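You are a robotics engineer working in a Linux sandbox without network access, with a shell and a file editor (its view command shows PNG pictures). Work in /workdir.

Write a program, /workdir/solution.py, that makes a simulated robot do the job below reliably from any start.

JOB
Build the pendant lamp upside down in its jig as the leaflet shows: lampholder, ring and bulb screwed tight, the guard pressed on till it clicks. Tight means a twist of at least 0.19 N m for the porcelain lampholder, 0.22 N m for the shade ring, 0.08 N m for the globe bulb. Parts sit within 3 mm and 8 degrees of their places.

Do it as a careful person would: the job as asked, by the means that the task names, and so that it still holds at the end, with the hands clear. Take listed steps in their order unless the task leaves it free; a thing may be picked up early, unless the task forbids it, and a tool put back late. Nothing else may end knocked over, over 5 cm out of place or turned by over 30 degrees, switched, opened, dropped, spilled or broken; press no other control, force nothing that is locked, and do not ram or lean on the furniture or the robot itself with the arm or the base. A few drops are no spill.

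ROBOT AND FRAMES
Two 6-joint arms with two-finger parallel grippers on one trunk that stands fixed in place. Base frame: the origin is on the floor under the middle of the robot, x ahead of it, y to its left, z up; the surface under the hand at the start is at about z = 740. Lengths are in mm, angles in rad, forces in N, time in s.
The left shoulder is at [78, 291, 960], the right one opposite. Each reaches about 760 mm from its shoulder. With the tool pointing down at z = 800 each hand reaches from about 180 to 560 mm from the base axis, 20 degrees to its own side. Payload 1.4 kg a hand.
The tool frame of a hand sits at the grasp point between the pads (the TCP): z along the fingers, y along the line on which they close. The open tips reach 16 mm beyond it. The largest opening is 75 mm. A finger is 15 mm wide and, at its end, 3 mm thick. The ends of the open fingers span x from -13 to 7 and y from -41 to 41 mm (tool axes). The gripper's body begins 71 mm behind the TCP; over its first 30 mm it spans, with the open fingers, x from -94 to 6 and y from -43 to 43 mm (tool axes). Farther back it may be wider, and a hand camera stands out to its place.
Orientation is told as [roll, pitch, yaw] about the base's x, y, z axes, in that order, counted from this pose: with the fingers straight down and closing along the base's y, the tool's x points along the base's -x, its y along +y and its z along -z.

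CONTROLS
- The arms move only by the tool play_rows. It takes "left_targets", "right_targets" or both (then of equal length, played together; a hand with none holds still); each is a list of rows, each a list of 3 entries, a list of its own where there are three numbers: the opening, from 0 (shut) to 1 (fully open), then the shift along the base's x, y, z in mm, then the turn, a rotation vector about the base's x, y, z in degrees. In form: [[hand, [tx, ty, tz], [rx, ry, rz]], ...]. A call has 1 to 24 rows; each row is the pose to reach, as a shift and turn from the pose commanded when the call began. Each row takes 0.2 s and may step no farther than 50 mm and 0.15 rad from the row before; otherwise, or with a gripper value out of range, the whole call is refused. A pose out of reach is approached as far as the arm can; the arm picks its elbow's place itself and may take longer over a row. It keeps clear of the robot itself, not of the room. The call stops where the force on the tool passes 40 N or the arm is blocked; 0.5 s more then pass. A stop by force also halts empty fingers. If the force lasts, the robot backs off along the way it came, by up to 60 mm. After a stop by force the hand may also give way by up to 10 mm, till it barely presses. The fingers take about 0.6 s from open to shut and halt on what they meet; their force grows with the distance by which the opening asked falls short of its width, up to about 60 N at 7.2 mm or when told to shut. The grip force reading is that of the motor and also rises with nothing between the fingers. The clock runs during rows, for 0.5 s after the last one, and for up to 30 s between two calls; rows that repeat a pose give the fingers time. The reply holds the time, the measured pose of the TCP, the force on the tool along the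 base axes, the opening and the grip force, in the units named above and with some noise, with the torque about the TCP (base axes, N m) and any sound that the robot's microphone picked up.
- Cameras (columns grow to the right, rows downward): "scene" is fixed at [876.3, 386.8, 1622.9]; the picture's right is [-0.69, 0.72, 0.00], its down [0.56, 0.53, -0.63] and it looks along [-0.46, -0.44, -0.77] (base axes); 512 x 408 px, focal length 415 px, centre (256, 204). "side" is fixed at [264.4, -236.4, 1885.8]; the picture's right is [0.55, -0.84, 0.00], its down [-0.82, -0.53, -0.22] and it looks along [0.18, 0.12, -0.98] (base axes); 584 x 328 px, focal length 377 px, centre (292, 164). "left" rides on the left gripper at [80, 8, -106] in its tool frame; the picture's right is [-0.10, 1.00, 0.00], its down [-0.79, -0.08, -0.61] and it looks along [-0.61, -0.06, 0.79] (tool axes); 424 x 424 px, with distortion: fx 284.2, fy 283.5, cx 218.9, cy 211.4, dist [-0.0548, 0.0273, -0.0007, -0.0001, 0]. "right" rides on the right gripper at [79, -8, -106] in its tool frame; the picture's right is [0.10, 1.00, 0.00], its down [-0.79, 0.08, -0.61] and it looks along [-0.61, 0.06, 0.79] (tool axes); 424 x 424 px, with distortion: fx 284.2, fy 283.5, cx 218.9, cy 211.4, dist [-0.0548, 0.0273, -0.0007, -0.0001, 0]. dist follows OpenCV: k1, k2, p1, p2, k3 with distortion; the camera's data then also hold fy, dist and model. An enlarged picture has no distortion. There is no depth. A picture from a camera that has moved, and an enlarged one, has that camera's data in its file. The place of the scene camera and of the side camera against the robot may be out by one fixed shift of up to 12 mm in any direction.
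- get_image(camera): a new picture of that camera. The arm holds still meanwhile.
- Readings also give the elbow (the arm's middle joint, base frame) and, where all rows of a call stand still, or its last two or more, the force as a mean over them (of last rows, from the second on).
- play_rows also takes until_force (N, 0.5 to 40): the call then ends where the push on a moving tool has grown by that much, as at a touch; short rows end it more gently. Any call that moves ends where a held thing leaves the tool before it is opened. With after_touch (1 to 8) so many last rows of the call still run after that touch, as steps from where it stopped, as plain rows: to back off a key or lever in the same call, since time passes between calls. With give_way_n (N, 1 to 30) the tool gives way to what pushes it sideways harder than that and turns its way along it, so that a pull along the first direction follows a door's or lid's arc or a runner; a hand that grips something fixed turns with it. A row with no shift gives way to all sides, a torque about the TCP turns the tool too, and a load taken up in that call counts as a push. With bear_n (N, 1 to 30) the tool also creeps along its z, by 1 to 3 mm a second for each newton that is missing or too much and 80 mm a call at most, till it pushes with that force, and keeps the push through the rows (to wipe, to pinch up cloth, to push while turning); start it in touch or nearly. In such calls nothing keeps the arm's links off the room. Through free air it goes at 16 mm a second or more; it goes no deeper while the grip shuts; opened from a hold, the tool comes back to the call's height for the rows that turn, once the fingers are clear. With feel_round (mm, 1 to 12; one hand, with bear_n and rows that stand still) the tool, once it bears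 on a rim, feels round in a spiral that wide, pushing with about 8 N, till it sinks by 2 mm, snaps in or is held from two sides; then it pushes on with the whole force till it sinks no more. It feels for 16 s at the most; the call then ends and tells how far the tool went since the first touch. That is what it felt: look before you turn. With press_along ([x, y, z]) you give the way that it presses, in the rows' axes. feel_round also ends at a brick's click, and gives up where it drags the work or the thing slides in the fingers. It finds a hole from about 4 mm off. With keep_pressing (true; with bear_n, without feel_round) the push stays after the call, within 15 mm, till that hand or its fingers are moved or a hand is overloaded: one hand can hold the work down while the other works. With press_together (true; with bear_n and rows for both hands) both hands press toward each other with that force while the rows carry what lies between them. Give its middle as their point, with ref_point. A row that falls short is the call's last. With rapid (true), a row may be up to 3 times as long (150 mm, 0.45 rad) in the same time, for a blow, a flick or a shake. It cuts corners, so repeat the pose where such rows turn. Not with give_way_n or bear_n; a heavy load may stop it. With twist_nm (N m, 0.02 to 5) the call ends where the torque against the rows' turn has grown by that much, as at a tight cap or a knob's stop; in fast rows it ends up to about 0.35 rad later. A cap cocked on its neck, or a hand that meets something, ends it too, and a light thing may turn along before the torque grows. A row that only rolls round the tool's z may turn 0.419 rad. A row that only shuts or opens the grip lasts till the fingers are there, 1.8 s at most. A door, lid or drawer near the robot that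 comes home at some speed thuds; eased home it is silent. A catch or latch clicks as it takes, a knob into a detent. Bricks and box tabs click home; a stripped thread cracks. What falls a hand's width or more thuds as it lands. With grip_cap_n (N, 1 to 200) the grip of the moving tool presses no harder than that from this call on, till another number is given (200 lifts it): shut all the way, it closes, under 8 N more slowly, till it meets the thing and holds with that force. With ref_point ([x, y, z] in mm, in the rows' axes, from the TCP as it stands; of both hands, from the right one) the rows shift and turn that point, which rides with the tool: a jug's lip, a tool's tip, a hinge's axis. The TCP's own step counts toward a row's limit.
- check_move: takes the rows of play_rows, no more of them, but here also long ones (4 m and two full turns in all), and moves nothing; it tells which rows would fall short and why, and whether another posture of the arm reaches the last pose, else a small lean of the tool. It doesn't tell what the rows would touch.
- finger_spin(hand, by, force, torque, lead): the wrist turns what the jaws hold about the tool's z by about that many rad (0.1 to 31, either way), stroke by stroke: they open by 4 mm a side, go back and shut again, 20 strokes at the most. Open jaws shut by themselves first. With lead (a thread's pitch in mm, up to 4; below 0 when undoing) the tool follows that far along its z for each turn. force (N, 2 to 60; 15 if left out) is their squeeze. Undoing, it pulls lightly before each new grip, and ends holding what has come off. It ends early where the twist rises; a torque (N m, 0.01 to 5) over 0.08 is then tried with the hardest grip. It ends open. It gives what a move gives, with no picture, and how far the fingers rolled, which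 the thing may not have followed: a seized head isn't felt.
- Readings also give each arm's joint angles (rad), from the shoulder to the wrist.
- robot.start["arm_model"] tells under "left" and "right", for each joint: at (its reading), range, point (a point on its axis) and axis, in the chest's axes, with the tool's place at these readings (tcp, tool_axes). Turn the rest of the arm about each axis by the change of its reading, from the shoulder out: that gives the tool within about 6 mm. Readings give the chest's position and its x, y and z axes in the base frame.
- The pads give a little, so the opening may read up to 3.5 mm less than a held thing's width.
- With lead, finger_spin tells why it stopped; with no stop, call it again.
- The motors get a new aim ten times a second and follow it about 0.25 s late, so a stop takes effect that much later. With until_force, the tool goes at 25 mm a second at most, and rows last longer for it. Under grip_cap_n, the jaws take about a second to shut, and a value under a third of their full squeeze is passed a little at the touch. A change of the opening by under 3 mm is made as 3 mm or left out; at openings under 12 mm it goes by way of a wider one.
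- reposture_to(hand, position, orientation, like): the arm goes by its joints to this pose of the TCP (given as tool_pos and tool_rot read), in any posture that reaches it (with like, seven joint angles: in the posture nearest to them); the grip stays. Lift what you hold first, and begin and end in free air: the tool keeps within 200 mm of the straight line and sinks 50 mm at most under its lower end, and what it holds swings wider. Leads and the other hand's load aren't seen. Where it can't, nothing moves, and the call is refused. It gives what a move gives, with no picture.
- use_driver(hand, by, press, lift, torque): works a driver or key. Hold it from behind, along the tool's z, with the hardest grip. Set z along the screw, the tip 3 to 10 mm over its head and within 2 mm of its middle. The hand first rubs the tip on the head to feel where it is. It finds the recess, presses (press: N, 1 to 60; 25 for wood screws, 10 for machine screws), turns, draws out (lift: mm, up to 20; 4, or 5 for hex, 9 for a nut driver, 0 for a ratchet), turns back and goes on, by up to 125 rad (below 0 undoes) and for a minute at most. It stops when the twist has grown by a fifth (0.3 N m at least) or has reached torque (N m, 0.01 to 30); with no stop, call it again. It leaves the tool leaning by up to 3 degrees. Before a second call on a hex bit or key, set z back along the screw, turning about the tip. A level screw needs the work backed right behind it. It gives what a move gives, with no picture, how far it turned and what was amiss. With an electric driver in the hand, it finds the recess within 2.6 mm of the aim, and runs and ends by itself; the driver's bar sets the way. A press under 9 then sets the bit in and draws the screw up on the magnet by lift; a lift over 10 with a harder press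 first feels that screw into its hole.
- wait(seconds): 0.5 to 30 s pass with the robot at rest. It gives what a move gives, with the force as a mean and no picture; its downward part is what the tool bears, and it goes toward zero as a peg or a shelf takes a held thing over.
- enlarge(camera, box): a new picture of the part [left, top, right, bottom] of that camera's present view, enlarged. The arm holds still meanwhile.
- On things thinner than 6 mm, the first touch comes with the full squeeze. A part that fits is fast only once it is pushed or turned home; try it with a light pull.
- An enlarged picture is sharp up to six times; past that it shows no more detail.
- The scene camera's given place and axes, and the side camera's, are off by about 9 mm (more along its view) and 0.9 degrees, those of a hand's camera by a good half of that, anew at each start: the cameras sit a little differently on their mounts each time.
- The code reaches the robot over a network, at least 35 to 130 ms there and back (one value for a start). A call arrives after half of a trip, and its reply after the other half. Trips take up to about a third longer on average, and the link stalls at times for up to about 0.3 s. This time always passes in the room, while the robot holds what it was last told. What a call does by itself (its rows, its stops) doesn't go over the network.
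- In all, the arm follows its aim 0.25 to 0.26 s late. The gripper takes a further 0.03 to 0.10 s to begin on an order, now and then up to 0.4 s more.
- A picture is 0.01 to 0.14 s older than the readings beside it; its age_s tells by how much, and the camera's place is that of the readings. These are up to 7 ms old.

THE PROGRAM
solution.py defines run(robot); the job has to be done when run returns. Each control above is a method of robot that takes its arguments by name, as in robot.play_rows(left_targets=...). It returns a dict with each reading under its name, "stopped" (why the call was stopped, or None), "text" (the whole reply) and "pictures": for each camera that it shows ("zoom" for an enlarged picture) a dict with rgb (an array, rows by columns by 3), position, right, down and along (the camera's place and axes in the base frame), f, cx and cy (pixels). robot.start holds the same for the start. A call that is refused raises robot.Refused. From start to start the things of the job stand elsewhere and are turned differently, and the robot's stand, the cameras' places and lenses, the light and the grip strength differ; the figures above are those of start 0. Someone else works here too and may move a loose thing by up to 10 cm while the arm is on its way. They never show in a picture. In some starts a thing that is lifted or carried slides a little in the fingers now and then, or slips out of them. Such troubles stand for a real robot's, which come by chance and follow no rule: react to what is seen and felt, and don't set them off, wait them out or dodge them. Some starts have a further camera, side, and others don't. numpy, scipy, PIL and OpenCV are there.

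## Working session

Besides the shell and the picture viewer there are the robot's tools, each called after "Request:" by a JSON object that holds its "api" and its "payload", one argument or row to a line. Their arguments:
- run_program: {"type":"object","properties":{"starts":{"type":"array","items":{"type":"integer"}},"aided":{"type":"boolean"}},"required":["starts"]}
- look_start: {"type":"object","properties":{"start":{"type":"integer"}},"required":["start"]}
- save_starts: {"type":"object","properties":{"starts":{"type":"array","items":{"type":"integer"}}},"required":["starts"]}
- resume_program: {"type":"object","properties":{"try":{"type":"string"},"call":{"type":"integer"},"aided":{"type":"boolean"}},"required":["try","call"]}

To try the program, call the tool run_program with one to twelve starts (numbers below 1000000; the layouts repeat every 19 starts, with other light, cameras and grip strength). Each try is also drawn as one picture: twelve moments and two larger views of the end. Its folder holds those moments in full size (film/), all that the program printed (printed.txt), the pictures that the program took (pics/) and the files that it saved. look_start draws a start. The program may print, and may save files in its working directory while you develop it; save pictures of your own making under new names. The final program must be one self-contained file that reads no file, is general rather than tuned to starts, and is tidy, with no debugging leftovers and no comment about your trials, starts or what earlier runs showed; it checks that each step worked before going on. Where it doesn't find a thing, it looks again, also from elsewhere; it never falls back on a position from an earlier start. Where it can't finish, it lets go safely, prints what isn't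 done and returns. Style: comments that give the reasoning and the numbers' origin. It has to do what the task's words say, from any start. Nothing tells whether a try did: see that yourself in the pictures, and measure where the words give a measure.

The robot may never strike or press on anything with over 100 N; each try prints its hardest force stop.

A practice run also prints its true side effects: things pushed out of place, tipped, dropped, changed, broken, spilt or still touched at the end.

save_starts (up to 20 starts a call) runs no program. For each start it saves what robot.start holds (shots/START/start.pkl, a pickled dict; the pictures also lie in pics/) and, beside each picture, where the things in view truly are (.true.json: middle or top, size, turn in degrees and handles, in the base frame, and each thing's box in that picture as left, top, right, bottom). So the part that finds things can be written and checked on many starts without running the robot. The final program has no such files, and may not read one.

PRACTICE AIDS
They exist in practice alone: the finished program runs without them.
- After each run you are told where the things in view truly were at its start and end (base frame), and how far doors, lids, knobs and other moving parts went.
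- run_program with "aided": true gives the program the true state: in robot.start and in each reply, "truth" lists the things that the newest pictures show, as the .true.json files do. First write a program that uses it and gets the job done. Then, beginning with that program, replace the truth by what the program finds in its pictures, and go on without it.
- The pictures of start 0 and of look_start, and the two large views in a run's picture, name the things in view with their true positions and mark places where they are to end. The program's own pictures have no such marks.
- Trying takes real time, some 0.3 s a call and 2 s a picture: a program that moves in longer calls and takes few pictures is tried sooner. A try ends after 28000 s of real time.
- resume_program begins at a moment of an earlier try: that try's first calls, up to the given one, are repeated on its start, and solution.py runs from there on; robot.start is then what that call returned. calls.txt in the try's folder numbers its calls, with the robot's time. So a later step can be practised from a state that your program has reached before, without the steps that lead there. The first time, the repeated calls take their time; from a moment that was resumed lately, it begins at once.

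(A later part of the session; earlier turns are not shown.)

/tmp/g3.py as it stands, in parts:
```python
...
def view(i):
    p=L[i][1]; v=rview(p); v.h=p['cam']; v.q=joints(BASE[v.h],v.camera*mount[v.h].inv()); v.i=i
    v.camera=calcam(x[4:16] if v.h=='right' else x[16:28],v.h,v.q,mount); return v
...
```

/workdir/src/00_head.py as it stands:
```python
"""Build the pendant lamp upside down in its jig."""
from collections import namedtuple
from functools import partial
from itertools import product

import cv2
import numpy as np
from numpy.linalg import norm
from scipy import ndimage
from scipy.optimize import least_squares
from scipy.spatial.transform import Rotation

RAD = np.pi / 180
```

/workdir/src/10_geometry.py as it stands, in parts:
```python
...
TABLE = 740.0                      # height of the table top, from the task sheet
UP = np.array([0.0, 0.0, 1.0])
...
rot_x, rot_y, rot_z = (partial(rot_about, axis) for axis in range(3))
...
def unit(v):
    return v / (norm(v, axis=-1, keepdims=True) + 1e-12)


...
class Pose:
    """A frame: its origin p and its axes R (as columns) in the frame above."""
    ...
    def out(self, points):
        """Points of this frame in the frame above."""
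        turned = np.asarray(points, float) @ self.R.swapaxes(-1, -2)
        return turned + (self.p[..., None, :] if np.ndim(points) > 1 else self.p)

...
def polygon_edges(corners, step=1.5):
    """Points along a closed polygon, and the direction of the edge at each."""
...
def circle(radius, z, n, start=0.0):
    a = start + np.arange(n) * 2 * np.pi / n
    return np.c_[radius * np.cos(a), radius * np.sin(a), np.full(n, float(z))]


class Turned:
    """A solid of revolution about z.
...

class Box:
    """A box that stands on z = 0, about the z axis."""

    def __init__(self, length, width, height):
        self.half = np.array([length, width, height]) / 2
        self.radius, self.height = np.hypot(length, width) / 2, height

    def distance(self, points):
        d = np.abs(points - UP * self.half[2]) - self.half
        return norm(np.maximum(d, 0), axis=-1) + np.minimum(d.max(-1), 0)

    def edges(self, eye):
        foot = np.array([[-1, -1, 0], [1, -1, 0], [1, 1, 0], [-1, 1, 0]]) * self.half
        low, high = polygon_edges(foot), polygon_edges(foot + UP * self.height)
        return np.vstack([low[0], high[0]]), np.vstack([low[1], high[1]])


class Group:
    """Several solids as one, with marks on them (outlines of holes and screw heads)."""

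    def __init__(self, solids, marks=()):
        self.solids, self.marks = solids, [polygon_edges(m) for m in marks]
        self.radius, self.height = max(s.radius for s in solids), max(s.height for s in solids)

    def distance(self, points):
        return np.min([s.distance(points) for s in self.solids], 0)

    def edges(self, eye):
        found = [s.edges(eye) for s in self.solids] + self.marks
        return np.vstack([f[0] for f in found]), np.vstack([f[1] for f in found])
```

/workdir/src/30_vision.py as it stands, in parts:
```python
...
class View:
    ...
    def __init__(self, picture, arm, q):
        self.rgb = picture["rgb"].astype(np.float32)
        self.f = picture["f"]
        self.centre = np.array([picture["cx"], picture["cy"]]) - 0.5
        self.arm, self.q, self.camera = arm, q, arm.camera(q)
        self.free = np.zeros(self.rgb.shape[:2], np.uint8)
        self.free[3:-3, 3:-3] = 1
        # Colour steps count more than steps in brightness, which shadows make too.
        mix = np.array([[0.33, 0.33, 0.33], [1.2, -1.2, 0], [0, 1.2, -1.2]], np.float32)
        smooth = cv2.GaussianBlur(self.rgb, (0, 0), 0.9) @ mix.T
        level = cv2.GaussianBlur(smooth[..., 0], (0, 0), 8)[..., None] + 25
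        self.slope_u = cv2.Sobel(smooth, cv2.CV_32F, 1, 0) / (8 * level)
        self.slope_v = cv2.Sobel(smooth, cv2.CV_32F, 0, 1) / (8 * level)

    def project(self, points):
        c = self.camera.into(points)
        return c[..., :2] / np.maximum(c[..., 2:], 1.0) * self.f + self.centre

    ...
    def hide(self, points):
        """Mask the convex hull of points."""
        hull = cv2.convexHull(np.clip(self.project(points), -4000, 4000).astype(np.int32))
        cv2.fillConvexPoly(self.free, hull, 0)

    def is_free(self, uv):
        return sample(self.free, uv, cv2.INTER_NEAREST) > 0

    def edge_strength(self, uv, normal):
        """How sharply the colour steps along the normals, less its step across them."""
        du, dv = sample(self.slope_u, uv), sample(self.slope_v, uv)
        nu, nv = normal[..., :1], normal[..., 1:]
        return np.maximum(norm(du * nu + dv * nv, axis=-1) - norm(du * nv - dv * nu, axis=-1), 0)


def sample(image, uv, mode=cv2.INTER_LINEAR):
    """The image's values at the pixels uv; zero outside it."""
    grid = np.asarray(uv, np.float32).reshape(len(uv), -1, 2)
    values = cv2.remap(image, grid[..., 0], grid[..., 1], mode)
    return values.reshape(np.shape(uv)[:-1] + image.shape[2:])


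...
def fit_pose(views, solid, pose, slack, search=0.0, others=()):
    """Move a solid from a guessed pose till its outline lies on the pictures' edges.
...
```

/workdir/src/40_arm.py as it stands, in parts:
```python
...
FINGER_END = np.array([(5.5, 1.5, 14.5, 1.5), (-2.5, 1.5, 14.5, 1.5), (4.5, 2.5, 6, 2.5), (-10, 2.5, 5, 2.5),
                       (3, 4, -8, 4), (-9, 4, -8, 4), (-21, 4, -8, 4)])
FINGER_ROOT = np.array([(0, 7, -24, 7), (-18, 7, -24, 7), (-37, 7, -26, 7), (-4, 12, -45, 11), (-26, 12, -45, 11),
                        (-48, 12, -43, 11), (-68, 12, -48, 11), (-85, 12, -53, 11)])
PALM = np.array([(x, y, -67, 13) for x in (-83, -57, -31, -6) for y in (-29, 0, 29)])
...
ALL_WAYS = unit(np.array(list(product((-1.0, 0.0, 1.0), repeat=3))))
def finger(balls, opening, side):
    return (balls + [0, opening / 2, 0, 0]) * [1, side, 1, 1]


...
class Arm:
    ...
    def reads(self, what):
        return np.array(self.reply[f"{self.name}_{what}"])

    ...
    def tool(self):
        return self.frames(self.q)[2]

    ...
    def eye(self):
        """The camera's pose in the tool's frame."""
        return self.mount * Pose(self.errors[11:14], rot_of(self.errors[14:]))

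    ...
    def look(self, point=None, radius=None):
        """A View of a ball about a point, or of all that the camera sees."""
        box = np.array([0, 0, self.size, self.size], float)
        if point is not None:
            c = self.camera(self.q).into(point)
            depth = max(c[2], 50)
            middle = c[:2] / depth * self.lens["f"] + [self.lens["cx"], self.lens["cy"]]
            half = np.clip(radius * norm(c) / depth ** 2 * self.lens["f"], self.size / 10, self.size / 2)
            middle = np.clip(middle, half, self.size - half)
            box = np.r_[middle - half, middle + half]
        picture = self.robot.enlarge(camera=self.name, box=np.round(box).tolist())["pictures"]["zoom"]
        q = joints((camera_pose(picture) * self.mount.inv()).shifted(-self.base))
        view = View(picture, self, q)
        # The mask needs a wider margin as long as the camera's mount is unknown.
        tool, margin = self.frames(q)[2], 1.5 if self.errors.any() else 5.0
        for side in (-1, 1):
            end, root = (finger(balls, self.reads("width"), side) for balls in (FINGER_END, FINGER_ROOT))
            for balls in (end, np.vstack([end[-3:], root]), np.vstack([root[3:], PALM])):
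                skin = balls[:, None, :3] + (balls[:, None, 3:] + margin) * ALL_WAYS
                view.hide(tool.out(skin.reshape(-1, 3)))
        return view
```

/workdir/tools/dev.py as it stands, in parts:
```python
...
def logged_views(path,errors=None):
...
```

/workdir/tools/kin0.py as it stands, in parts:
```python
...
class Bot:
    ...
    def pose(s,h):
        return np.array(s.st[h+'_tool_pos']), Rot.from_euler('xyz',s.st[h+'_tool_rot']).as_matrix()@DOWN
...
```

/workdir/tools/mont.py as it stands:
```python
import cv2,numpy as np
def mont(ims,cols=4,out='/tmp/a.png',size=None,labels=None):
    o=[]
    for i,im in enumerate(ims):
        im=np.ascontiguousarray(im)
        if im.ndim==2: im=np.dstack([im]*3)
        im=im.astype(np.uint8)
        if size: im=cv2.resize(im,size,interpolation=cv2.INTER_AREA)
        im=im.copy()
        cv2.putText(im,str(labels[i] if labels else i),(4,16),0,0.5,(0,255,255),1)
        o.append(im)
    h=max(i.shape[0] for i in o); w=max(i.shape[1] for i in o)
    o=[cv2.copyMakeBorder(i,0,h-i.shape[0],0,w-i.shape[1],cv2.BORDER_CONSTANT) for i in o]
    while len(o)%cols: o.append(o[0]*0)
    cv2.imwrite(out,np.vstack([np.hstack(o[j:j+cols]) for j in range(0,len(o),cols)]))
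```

View /tmp/a.png

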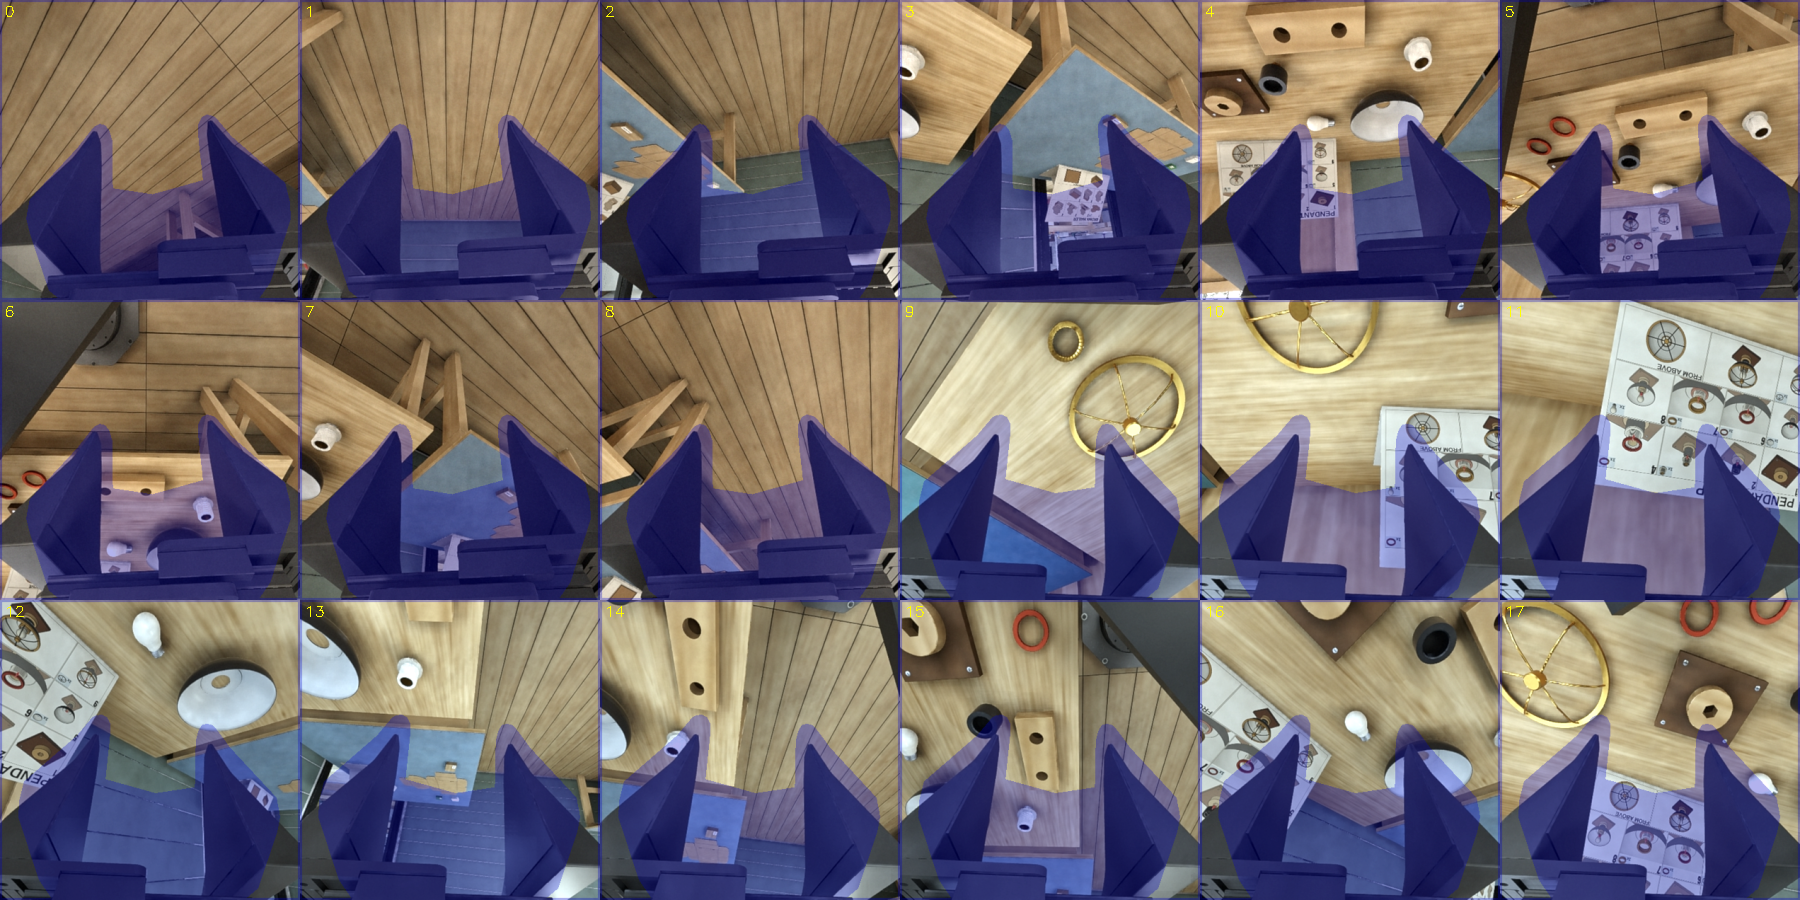

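```bash
cd /workdir; python3 - <<'E'
s=open('/workdir/src/40_arm.py').read()
old=s[s.index("        for side in (-1, 1):\n            end, root"):s.index("        return view")]
new='''        pieces = [PALM * [1, 4, 1, 1]]  # the fingers' racks stand out sideways
        for side in (-1, 1):
            end, root = (finger(balls, self.reads("width"), side) for balls in (FINGER_END, FINGER_ROOT))
            pieces += [end, np.vstack([end[-3:], root, root[3:] - [0, 0, 18, 0]])]
        for balls in pieces:
            skin = balls[:, None, :3] + (balls[:, None, 3:] + margin) * ALL_WAYS
            view.hide(tool.out(skin.reshape(-1, 3)))
'''
open('/workdir/src/40_arm.py','w').write(s.replace(old,new))
E
cat > src/20_parts.py <<'E'

# ---------------------------------------------------------------------------
# The things. Their sizes were measured in close pictures; z runs from the end that
# is lowest in the finished lamp.
# ---------------------------------------------------------------------------

def smooth(radii, heights, n):
    z = np.linspace(heights[0], heights[-1], n)
    return list(zip(PchipInterpolator(heights, radii)(z), z))


BOWL = smooth([47, 66, 75, 86, 95, 99, 100], [0, 8, 18, 30, 45, 60, 75], 16)
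GLOBE = [(23.5 * np.cos(a), 62.5 + 23.5 * np.sin(a)) for a in np.linspace(0.1, np.pi / 2, 12)]
HOOP = Turned([(95, 0), (105.5, 0), (105.5, 10.6, 1), (95, 10.6, 1)])
HUB = Turned([(0, 41), (12.6, 41), (12.6, 61.5), (11, 63, 1), (0, 63)])
BOSS_TOP = 41.0

SHAPES = {
    "jig": Group([Box(140, 160, 17), Turned([(0, 17), (38, 17, 1), (38, BOSS_TOP, 1), (0, BOSS_TOP)])],
                 [circle(13.2, BOSS_TOP, 6)] + [circle(4.1, 17.5, 12) + [x, y, 0] for x in (-56, 56) for y in (-66, 66)]),
    "block": Group([Box(190, 72, 30)], [circle(14.1, 30, 30) + [x, 0, 0] for x in (-50, 50)]),
    "cup": Turned([(0, 0), (10.4, 0), (11.4, 1), (11.4, 20), (23, 20, 1), (27, 24, 1), (27, 60, 1), (20, 60, 1),
                   (17.5, 57.5, 1), (17.5, 38), (0, 38)]),
    "lampholder": Turned([(0, 0), (15.7, 0), (16.7, 1), (16.7, 15.5), (27, 15.5), (27, 20.7, 1), (19.9, 20.7),
                          (19.9, 55.3), (17.2, 58), (14, 58, 1), (14, 36), (0, 36)]),
    "gasket": Turned([(20.8, 0), (28, 0), (28, 7, 1), (20.8, 7, 1)]),
    "shade": Turned([(21.1, 0)] + BOWL[:-1] + [(100, 75, 1)] + [(r - 1.5, z) for r, z in BOWL[:0:-1]]
                    + [(45.3, 2, 1), (21.1, 2, 1)]),
    "ring": Turned([(20.8, 0), (28, 0), (28, 14.6, 1), (20.8, 14.6, 1)]),
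    "bulb": Turned([(0, 0), (9, 0), (13.1, 3), (13.1, 19.5, 1)]
                   + smooth([13.3, 14.8, 17.2, 20.6, 22.9, 23.5], [20, 30, 38, 46, 54, 62.5], 15) + GLOBE),
    "guard": Group([HOOP, HUB]),
}
E
sed -i 's/^from scipy.optimize import least_squares/from scipy.interpolate import PchipInterpolator\nfrom scipy.optimize import least_squares/' src/00_head.py
cat > /tmp/col.py <<'E'
exec(open('/workdir/tools/dev.py').read())
LAY=pickle.load(open('tools/layouts.pkl','rb'))
NM={'socket cup':'cup','shade gasket':'gasket','dome shade':'shade','porcelain lampholder':'lampholder','shade ring':'ring','wire guard':'guard','parts block':'block'}
SW={'cup':circle(18,45,24),'gasket':circle(24.5,6,24),'ring':circle(24.5,13,24),'shade':circle(70,75,24),'lampholder':circle(17,30,24),'guard':circle(100,9,48),'block':np.vstack([circle(7,30,8)+[x,0,0] for x in(-50,50)]),'jig':circle(62,17,24)}
D={}
def tone(rgb): l=np.log(rgb+8); return np.stack([l[...,0]-l[...,1],l[...,2]-l[...,1],l.mean(-1)],-1)
for k in (19,20,21,24,25,32,35,36):
    a,V=logged_views(f'runs/009_start{k}/log.pkl')
    T=[(NM[t['name']],Pose([*t['centre'][:2],740],rot_z(t['yaw']*RAD))) for t in LAY[k%19] if t['name'] in NM and not t['tilt']]
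    b=[p for n,p in T if n=='block'][0]; T.append(('jig',Pose(b.out([250,155,0]),b.R@rot_z(np.pi/2))))
    for v in V:
        t=tone(cv2.GaussianBlur(v.rgb,(0,0),0.7)); f=t[v.free>0]; w=f[(f[:,0]>0)&(f[:,1]<-0.05)&(f[:,2]>np.percentile(f[:,2],25))]; ref=np.median(w,0)
        for n,p in T:
            if not v.is_free(v.project(p.out(SW[n]))).all(): continue
            ft=fit_pose([v],SHAPES[n],p,[20,20,10,3,3,5],40)
            if ft.support>0.75:
                D.setdefault(n,[]).append((k,v.arm.name,ref,sample(t,v.project(ft.pose.out(SW[n])))-ref))
                if n in('gasket','ring','cup'): D.setdefault('wood',[]).append((k,v.arm.name,ref,sample(t,v.project(ft.pose.out(circle(40,0,40))))-ref))
pickle.dump(D,open('/tmp/col.pkl','wb'))
for n,L in D.items():
    A=np.vstack([x[3] for x in L]); print(n,len(L),*np.percentile(A,[5,25,50,75,95],axis=0).T)
print(np.array([x[2] for x in D['wood']])[::3].T)
E
time python3 /tmp/col.py
```

```text
shade 10 [-0.17 -0.16 -0.15 -0.15 -0.13] [0.24 0.26 0.28 0.29 0.3 ] [0.12 0.26 0.34 0.4  0.45]
cup 24 [-0.21 -0.17 -0.14 -0.09 -0.03] [0.18 0.26 0.3  0.33 0.39] [-2.51 -2.24 -1.41 -1.01 -0.39]
wood 84 [-0.15 -0.01  0.01  0.03  0.12] [-0.1  -0.03 -0.01  0.02  0.29] [-1.66 -0.26 -0.07  0.03  0.15]
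gasket 42 [0.45 0.58 0.64 0.69 0.75] [-0.13 -0.1  -0.08 -0.07 -0.04] [-0.73 -0.57 -0.5  -0.43 -0.31]
jig 13 [0.   0.11 0.13 0.15 0.17] [-0.07 -0.03 -0.    0.02  0.04] [-0.95 -0.84 -0.76 -0.65  0.06]
block 22 [0.1  0.13 0.15 0.18 0.24] [-0.27 -0.2  -0.18 -0.15 -0.09] [-1.92 -1.35 -1.06 -0.94 -0.82]
lampholder 27 [-0.15 -0.14 -0.13 -0.12  0.17] [-0.3   0.21  0.23  0.24  0.26] [-1.27  0.31  0.41  0.49  0.6 ]
ring 18 [-0.03  0.01  0.03  0.1   0.19] [-0.57 -0.41 -0.28 -0.22 -0.12] [-0.85 -0.4  -0.02  0.19  0.35]
guard 2 [-0.12 -0.01  0.02  0.04  0.11] [-0.37 -0.28 -0.24 -0.21 -0.18] [-0.32 -0.01  0.13  0.22  0.31]
[[ 0.15  0.15  0.2   0.22  0.21  0.08  0.1   0.15  0.21  0.15  0.16  0.13  0.12  0.1   0.1   0.15  0.15  0.17  0.18  0.05  0.07  0.2   0.22  0.13  0.21  0.22  0.16  0.17]
 [-0.25 -0.25 -0.28 -0.3  -0.28 -0.21 -0.22 -0.26 -0.32 -0.27 -0.3  -0.26 -0.26 -0.25 -0.25 -0.29 -0.28 -0.28 -0.32 -0.2  -0.24 -0.29 -0.32 -0.25 -0.29 -0.3  -0.28 -0.27]
 [ 4.88  4.85  4.88  4.69  4.72  4.89  4.82  4.96  4.56  4.96  4.74  4.78  4.88  4.92  4.92  5.01  5.07  4.95  4.72  5.05  4.88  4.9   4.8   4.86  4.97  5.05  4.8   4.85]]
real	0m16.830s
user	0m16.513s
sys	0m0.464s
```

```bash
cd /workdir; python3 - <<'E'
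s=open('src/10_geometry.py').read()
old=s[s.index("class Box:"):s.index("class Group:")]
new='''class Prism:
    """An upright prism over a convex polygon, whose corners run anticlockwise."""

    def __init__(self, corners, bottom, top):
        self.corners = np.array(corners, float)[:, :2] @ np.eye(2, 3)
        self.normals = unit(np.cross(np.roll(self.corners, -1, 0) - self.corners, UP))
        self.radius, self.bottom, self.height = norm(self.corners, axis=1).max(), bottom, top

    def distance(self, points):
        aside = (points @ self.normals.T - (self.corners * self.normals).sum(1)).max(-1)
        beyond = np.maximum(points[..., 2] - self.height, self.bottom - points[..., 2])
        return np.where((aside > 0) & (beyond > 0), np.hypot(aside, beyond), np.maximum(aside, beyond))

    def edges(self, eye):
        low, high = self.corners + UP * self.bottom, self.corners + UP * self.height
        found = [polygon_edges(c) for c in [low, high, *np.stack([low, high], 1)]]
        return np.vstack([f[0] for f in found]), np.vstack([f[1] for f in found])


def box(length, width, height):
    return Prism(np.array([(-1, -1), (1, -1), (1, 1), (-1, 1)]) * [length / 2, width / 2], 0, height)


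'''
open('src/10_geometry.py','w').write(s.replace(old,new))
s=open('src/20_parts.py').read().replace('Box(','box(')
s+='''# What a hand has to keep clear of, where that is more than shows: the guard's six wires
# are taken as a closed shell.
BULK = {**SHAPES, "guard": Group([HOOP, HUB, Turned([(12, 41), (60, 34), (88, 20), (98, 5), (103, 10), (92, 27),
                                                     (64, 40), (12, 46)])])}

# The leans (degrees of a thing's z from upright) at which it can come to rest.
LEANS = {"cup": (0, 90, 56, 180), "lampholder": (0, 102, 55, 180), "bulb": (80, 0)}

# Colours as bounds on log(red / green), log(blue / green) and log brightness, each less
# that of the wood, which takes out the light and the camera's cast.
COLOURS = {
    "white": ((-0.4, 0.14, -0.45), (0.0, 0.6, 2)),
    "black": ((-0.5, 0.10, -5), (0.03, 0.9, -0.6)),
    "red": ((0.35, -0.5, -1.8), (3, 0.25, 0.4)),
    "brass": ((-0.2, -3, -0.9), (0.25, -0.13, 2)),
    "brown": ((0.05, -0.14, -1.4), (0.3, 0.14, -0.4)),
    "hollow": ((0.02, -0.5, -2.8), (0.35, -0.02, -0.65)),
}

# How a thing shows from above: in its colour all round a circle of one radius at some
# height, and not so on circles of other radii.
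Patch = namedtuple("Patch", "colour height radius clear")
PATCHES = {
    "jig": Patch("brown", 17, 60, (24, 125)),
    "block": Patch("hollow", 30, 7, (24,)),
    "cup": Patch("black", 38, 15, (52,)),
    "lampholder": Patch("white", 28, 18, (46,)),
    "gasket": Patch("red", 5, 24.5, (10, 38)),
    "shade": Patch("white", 75, 70, (118,)),
    "ring": Patch("brass", 10, 24.5, (8, 42)),
    "bulb": Patch("white", 30, 11, (44,)),
    "guard": Patch("brass", 8, 100, (82, 118)),
}


class Thing:
    def __init__(self, kind, pose, shape=None):
        self.kind, self.pose = kind, pose
        self.shape, self.bulk = shape or SHAPES[kind], shape or BULK[kind]

    @property
    def middle(self):
        return self.pose.out(UP * self.shape.height / 2)

    @property
    def size(self):
        """The radius of a ball about its middle that holds it."""
        return np.hypot(self.shape.radius, self.shape.height / 2)
'''
open('src/20_parts.py','w').write(s)
s=open('src/30_vision.py').read()
s=s.replace('''        self.slope_v = cv2.Sobel(smooth, cv2.CV_32F, 0, 1) / (8 * level)
''','''        self.slope_v = cv2.Sobel(smooth, cv2.CV_32F, 0, 1) / (8 * level)
        red, green, blue = cv2.split(np.log(cv2.GaussianBlur(self.rgb, (0, 0), 0.7) + 8))
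        self.tone = cv2.merge([red - green, blue - green, (red + green + blue) / 3])
''').replace('''    def edge_strength(''','''    def shows(self, colour):
        low, high = np.array(COLOURS[colour]) + self.arm.wood
        return np.all((self.tone > low) & (self.tone < high), -1).astype(np.float32)

    def edge_strength(''').replace("smooth = cv2","blurred = cv2").replace("(smooth[...","(blurred[...").replace("Sobel(smooth","Sobel(blurred")
s+='''

# ---------------------------------------------------------------------------
# Maps of the table's colours, for finding where to look closer
# ---------------------------------------------------------------------------

CELL = 3.0
# All of the table that either hand can reach.
MAP = np.stack([*np.meshgrid(np.arange(-90, 930, CELL), np.arange(-900, 900, CELL), indexing="ij")], -1) @ np.eye(2, 3) + UP * TABLE


def wood_tone(views):
    """The table's tone. Most of what is reddish or yellowish is wood, and the table is
    the brighter part of it; the floor is darker."""
    tones = np.vstack([view.tone[view.free > 0][::7] for view in views])
    tones = tones[tones[:, 0] - tones[:, 1] > 0.15]
    return np.median(tones[tones[:, 2] > np.percentile(tones[:, 2], 45)], 0)


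def lay_flat(view, colour, height):
    """Where on the map, at some height, the view shows a colour, and where it sees at all."""
    uv = view.project(MAP + UP * height)
    free = view.is_free(uv).astype(np.float32)
    return sample(view.shows(colour), uv) * free, free


def round_mean(image, radius):
    reach = int(radius / CELL) + 2
    kernel = np.maximum(1 - np.abs(np.hypot(*np.mgrid[-reach:reach + 1, -reach:reach + 1]) - radius / CELL), 0)
    return cv2.filter2D(image, -1, kernel / kernel.sum())


def likely_spots(views, patch, count):
    """The places on the table that look most like a patch, as (likeness, point)."""
    flat = [lay_flat(view, patch.colour, patch.height) for view in views]
    shown, free = np.sum(flat, 0)
    share = [round_mean(shown, r) / (round_mean(free, r) + 0.25) for r in (patch.radius, *patch.clear)]
    likeness = cv2.GaussianBlur(share[0] - np.max(share[1:], 0), (0, 0), 0.7)
    spots = []
    while len(spots) < count and likeness.max() > 0.12:
        spot = MAP[np.unravel_index(likeness.argmax(), likeness.shape)]
        spots.append((likeness.max(), spot))
        likeness[norm(MAP - spot, axis=-1) < max(patch.radius, 35)] = 0
    return spots
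'''
open('src/30_vision.py','w').write(s)
E
cat > /tmp/sp.py <<'E'
exec(open('/workdir/tools/dev.py').read())
LAY=pickle.load(open('tools/layouts.pkl','rb'))
NM={'socket cup':'cup','shade gasket':'gasket','dome shade':'shade','porcelain lampholder':'lampholder','shade ring':'ring','wire guard':'guard','parts block':'block','globe bulb':'bulb'}
for k in (19,20,21,24,25,32,35,36):
    A,V=logged_views(f'runs/009_start{k}/log.pkl')
    for a in A.values(): a.wood=wood_tone([v for v in V if v.arm is a])
    T=[(NM[t['name']],Pose([*t['centre'][:2],740],rot_z(t['yaw']*RAD))) for t in LAY[k%19] if t['name'] in NM]
    b=[p for n,p in T if n=='block'][0]; T.append(('jig',Pose(b.out([250,155,0]))))
    print(k,A['left'].wood,A['right'].wood)
    for n,p in PATCHES.items():
        if n not in('jig','block','guard','ring','cup'): continue
        S=sorted([(s,tuple(x),i) for i,v in enumerate(V) for s,x in likely_spots([v],p,2)],reverse=True)[:6]
        print('  ',n,' '.join(f"{s:.2f}/{min(norm(x-t.p) for m,t in T if m==n):.0f}" for s,x,i in S))
E
time python3 /tmp/sp.py
```

```text
19 [ 0.15 -0.25  4.82] [ 0.2  -0.27  4.79]
   jig 0.76/18 0.72/26 0.71/21 0.68/11 0.68/31 0.62/29
   block 0.79/49 0.78/64 0.77/48 0.76/54 0.76/48 0.76/54
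   cup 0.80/9 0.80/4 0.79/39 0.78/1032 0.78/553 0.75/542
   ring 0.71/23 0.57/39 0.47/265 0.45/241 0.42/263 0.41/1151
   guard 0.68/28 0.67/34 0.67/19 0.65/5 0.47/12 0.28/24
20 [ 0.09 -0.22  4.86] [ 0.15 -0.26  4.9 ]
   jig 0.79/38 0.77/31 0.62/24 0.59/33 0.55/24 0.53/7
   block 0.79/21 0.79/27 0.79/79 0.78/83 0.77/77 0.77/53
   cup 0.80/19 0.80/15 0.79/27 0.75/16 0.69/303 0.66/7
   ring 0.78/22 0.72/22 0.62/26 0.43/614 0.43/343 0.42/272
   guard 0.60/20 0.60/44 0.53/21 0.50/11 0.48/32 0.45/32
21 [ 0.19 -0.28  4.71] [ 0.16 -0.27  4.9 ]
   jig 0.79/29 0.72/13 0.60/48 0.59/748 0.59/24 0.57/22
   block 0.79/77 0.78/41 0.78/36 0.77/67 0.77/79 0.77/50
   cup 0.79/33 0.78/35 0.77/299 0.74/52 0.73/41 0.71/30
   ring 0.73/19 0.56/17 0.48/450 0.43/785 0.43/789 0.41/742
   guard 0.72/16 0.67/19 0.56/14 0.50/44 0.50/85 0.41/29
24 [ 0.16 -0.27  4.64] [ 0.12 -0.25  4.86]
   jig 0.78/20 0.70/16 0.61/18 0.59/628 0.58/58 0.54/634
   block 0.78/70 0.78/356 0.78/72 0.77/69 0.77/23 0.76/27
   cup 0.80/27 0.80/30 0.80/11 0.80/15 0.74/564 0.72/78
   ring 0.68/57 0.68/13 0.67/24 0.42/36 0.42/592 0.41/155
   guard 0.67/20 0.66/26 0.41/89 0.33/26 0.29/74 0.26/292
25 [ 0.1  -0.25  4.85] [ 0.16 -0.28  4.98]
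   jig 0.74/5 0.69/44 0.69/8 0.65/4 0.59/36 0.54/13
   block 0.78/53 0.78/40 0.78/59 0.77/40 0.77/51 0.76/60
   cup 0.80/47 0.80/3 0.80/10 0.79/769 0.79/57 0.77/10
   ring 0.67/5 0.66/9 0.51/36 0.50/45 0.50/18 0.47/6
   guard 0.58/2 0.55/11 0.50/44 0.47/19 0.47/24 0.40/29
32 [ 0.17 -0.3   4.76] [ 0.06 -0.22  5.  ]
   jig 0.78/28 0.66/15 0.63/20 0.61/719 0.57/736 0.53/24
   block 0.79/43 0.79/49 0.79/57 0.78/59 0.77/48 0.77/64
   cup 0.80/26 0.77/8 0.76/439 0.75/517 0.73/31 0.70/509
   ring 0.71/15 0.44/783 0.39/675 0.38/163 0.37/465 0.35/511
   guard 0.69/11 0.61/17 0.29/590 0.26/21 0.22/40 0.22/803
35 [ 0.21 -0.29  4.8 ] [ 0.13 -0.24  4.83]
   jig 0.80/67 0.68/54 0.66/91 0.66/55 0.63/66 0.61/72
   block 0.79/86 0.75/273 0.74/64 0.74/405 0.72/58 0.72/55
   cup 0.80/29 0.80/26 0.75/793 0.74/584 0.74/1082 0.71/9
   ring 0.70/27 0.60/7 0.44/257 0.43/639 0.43/160 0.41/785
   guard 0.70/17 0.64/21 0.58/10 0.36/33 0.35/60 0.27/452
36 [ 0.21 -0.29  4.99] [ 0.15 -0.26  4.91]
   jig 0.75/38 0.72/10 0.71/16 0.69/48 0.64/25 0.63/40
   block 0.80/50 0.79/44 0.79/52 0.75/107 0.74/313 0.74/886
   cup 0.80/52 0.80/56 0.80/1035 0.79/886 0.78/18 0.78/12
   ring 0.73/34 0.68/20 0.67/27 0.44/335 0.41/293 0.40/227
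   guard 0.62/6 0.58/6 0.55/37 0.54/34 0.49/30 0.45/18
real	0m41.094s
user	0m40.678s
sys	0m1.156s
```

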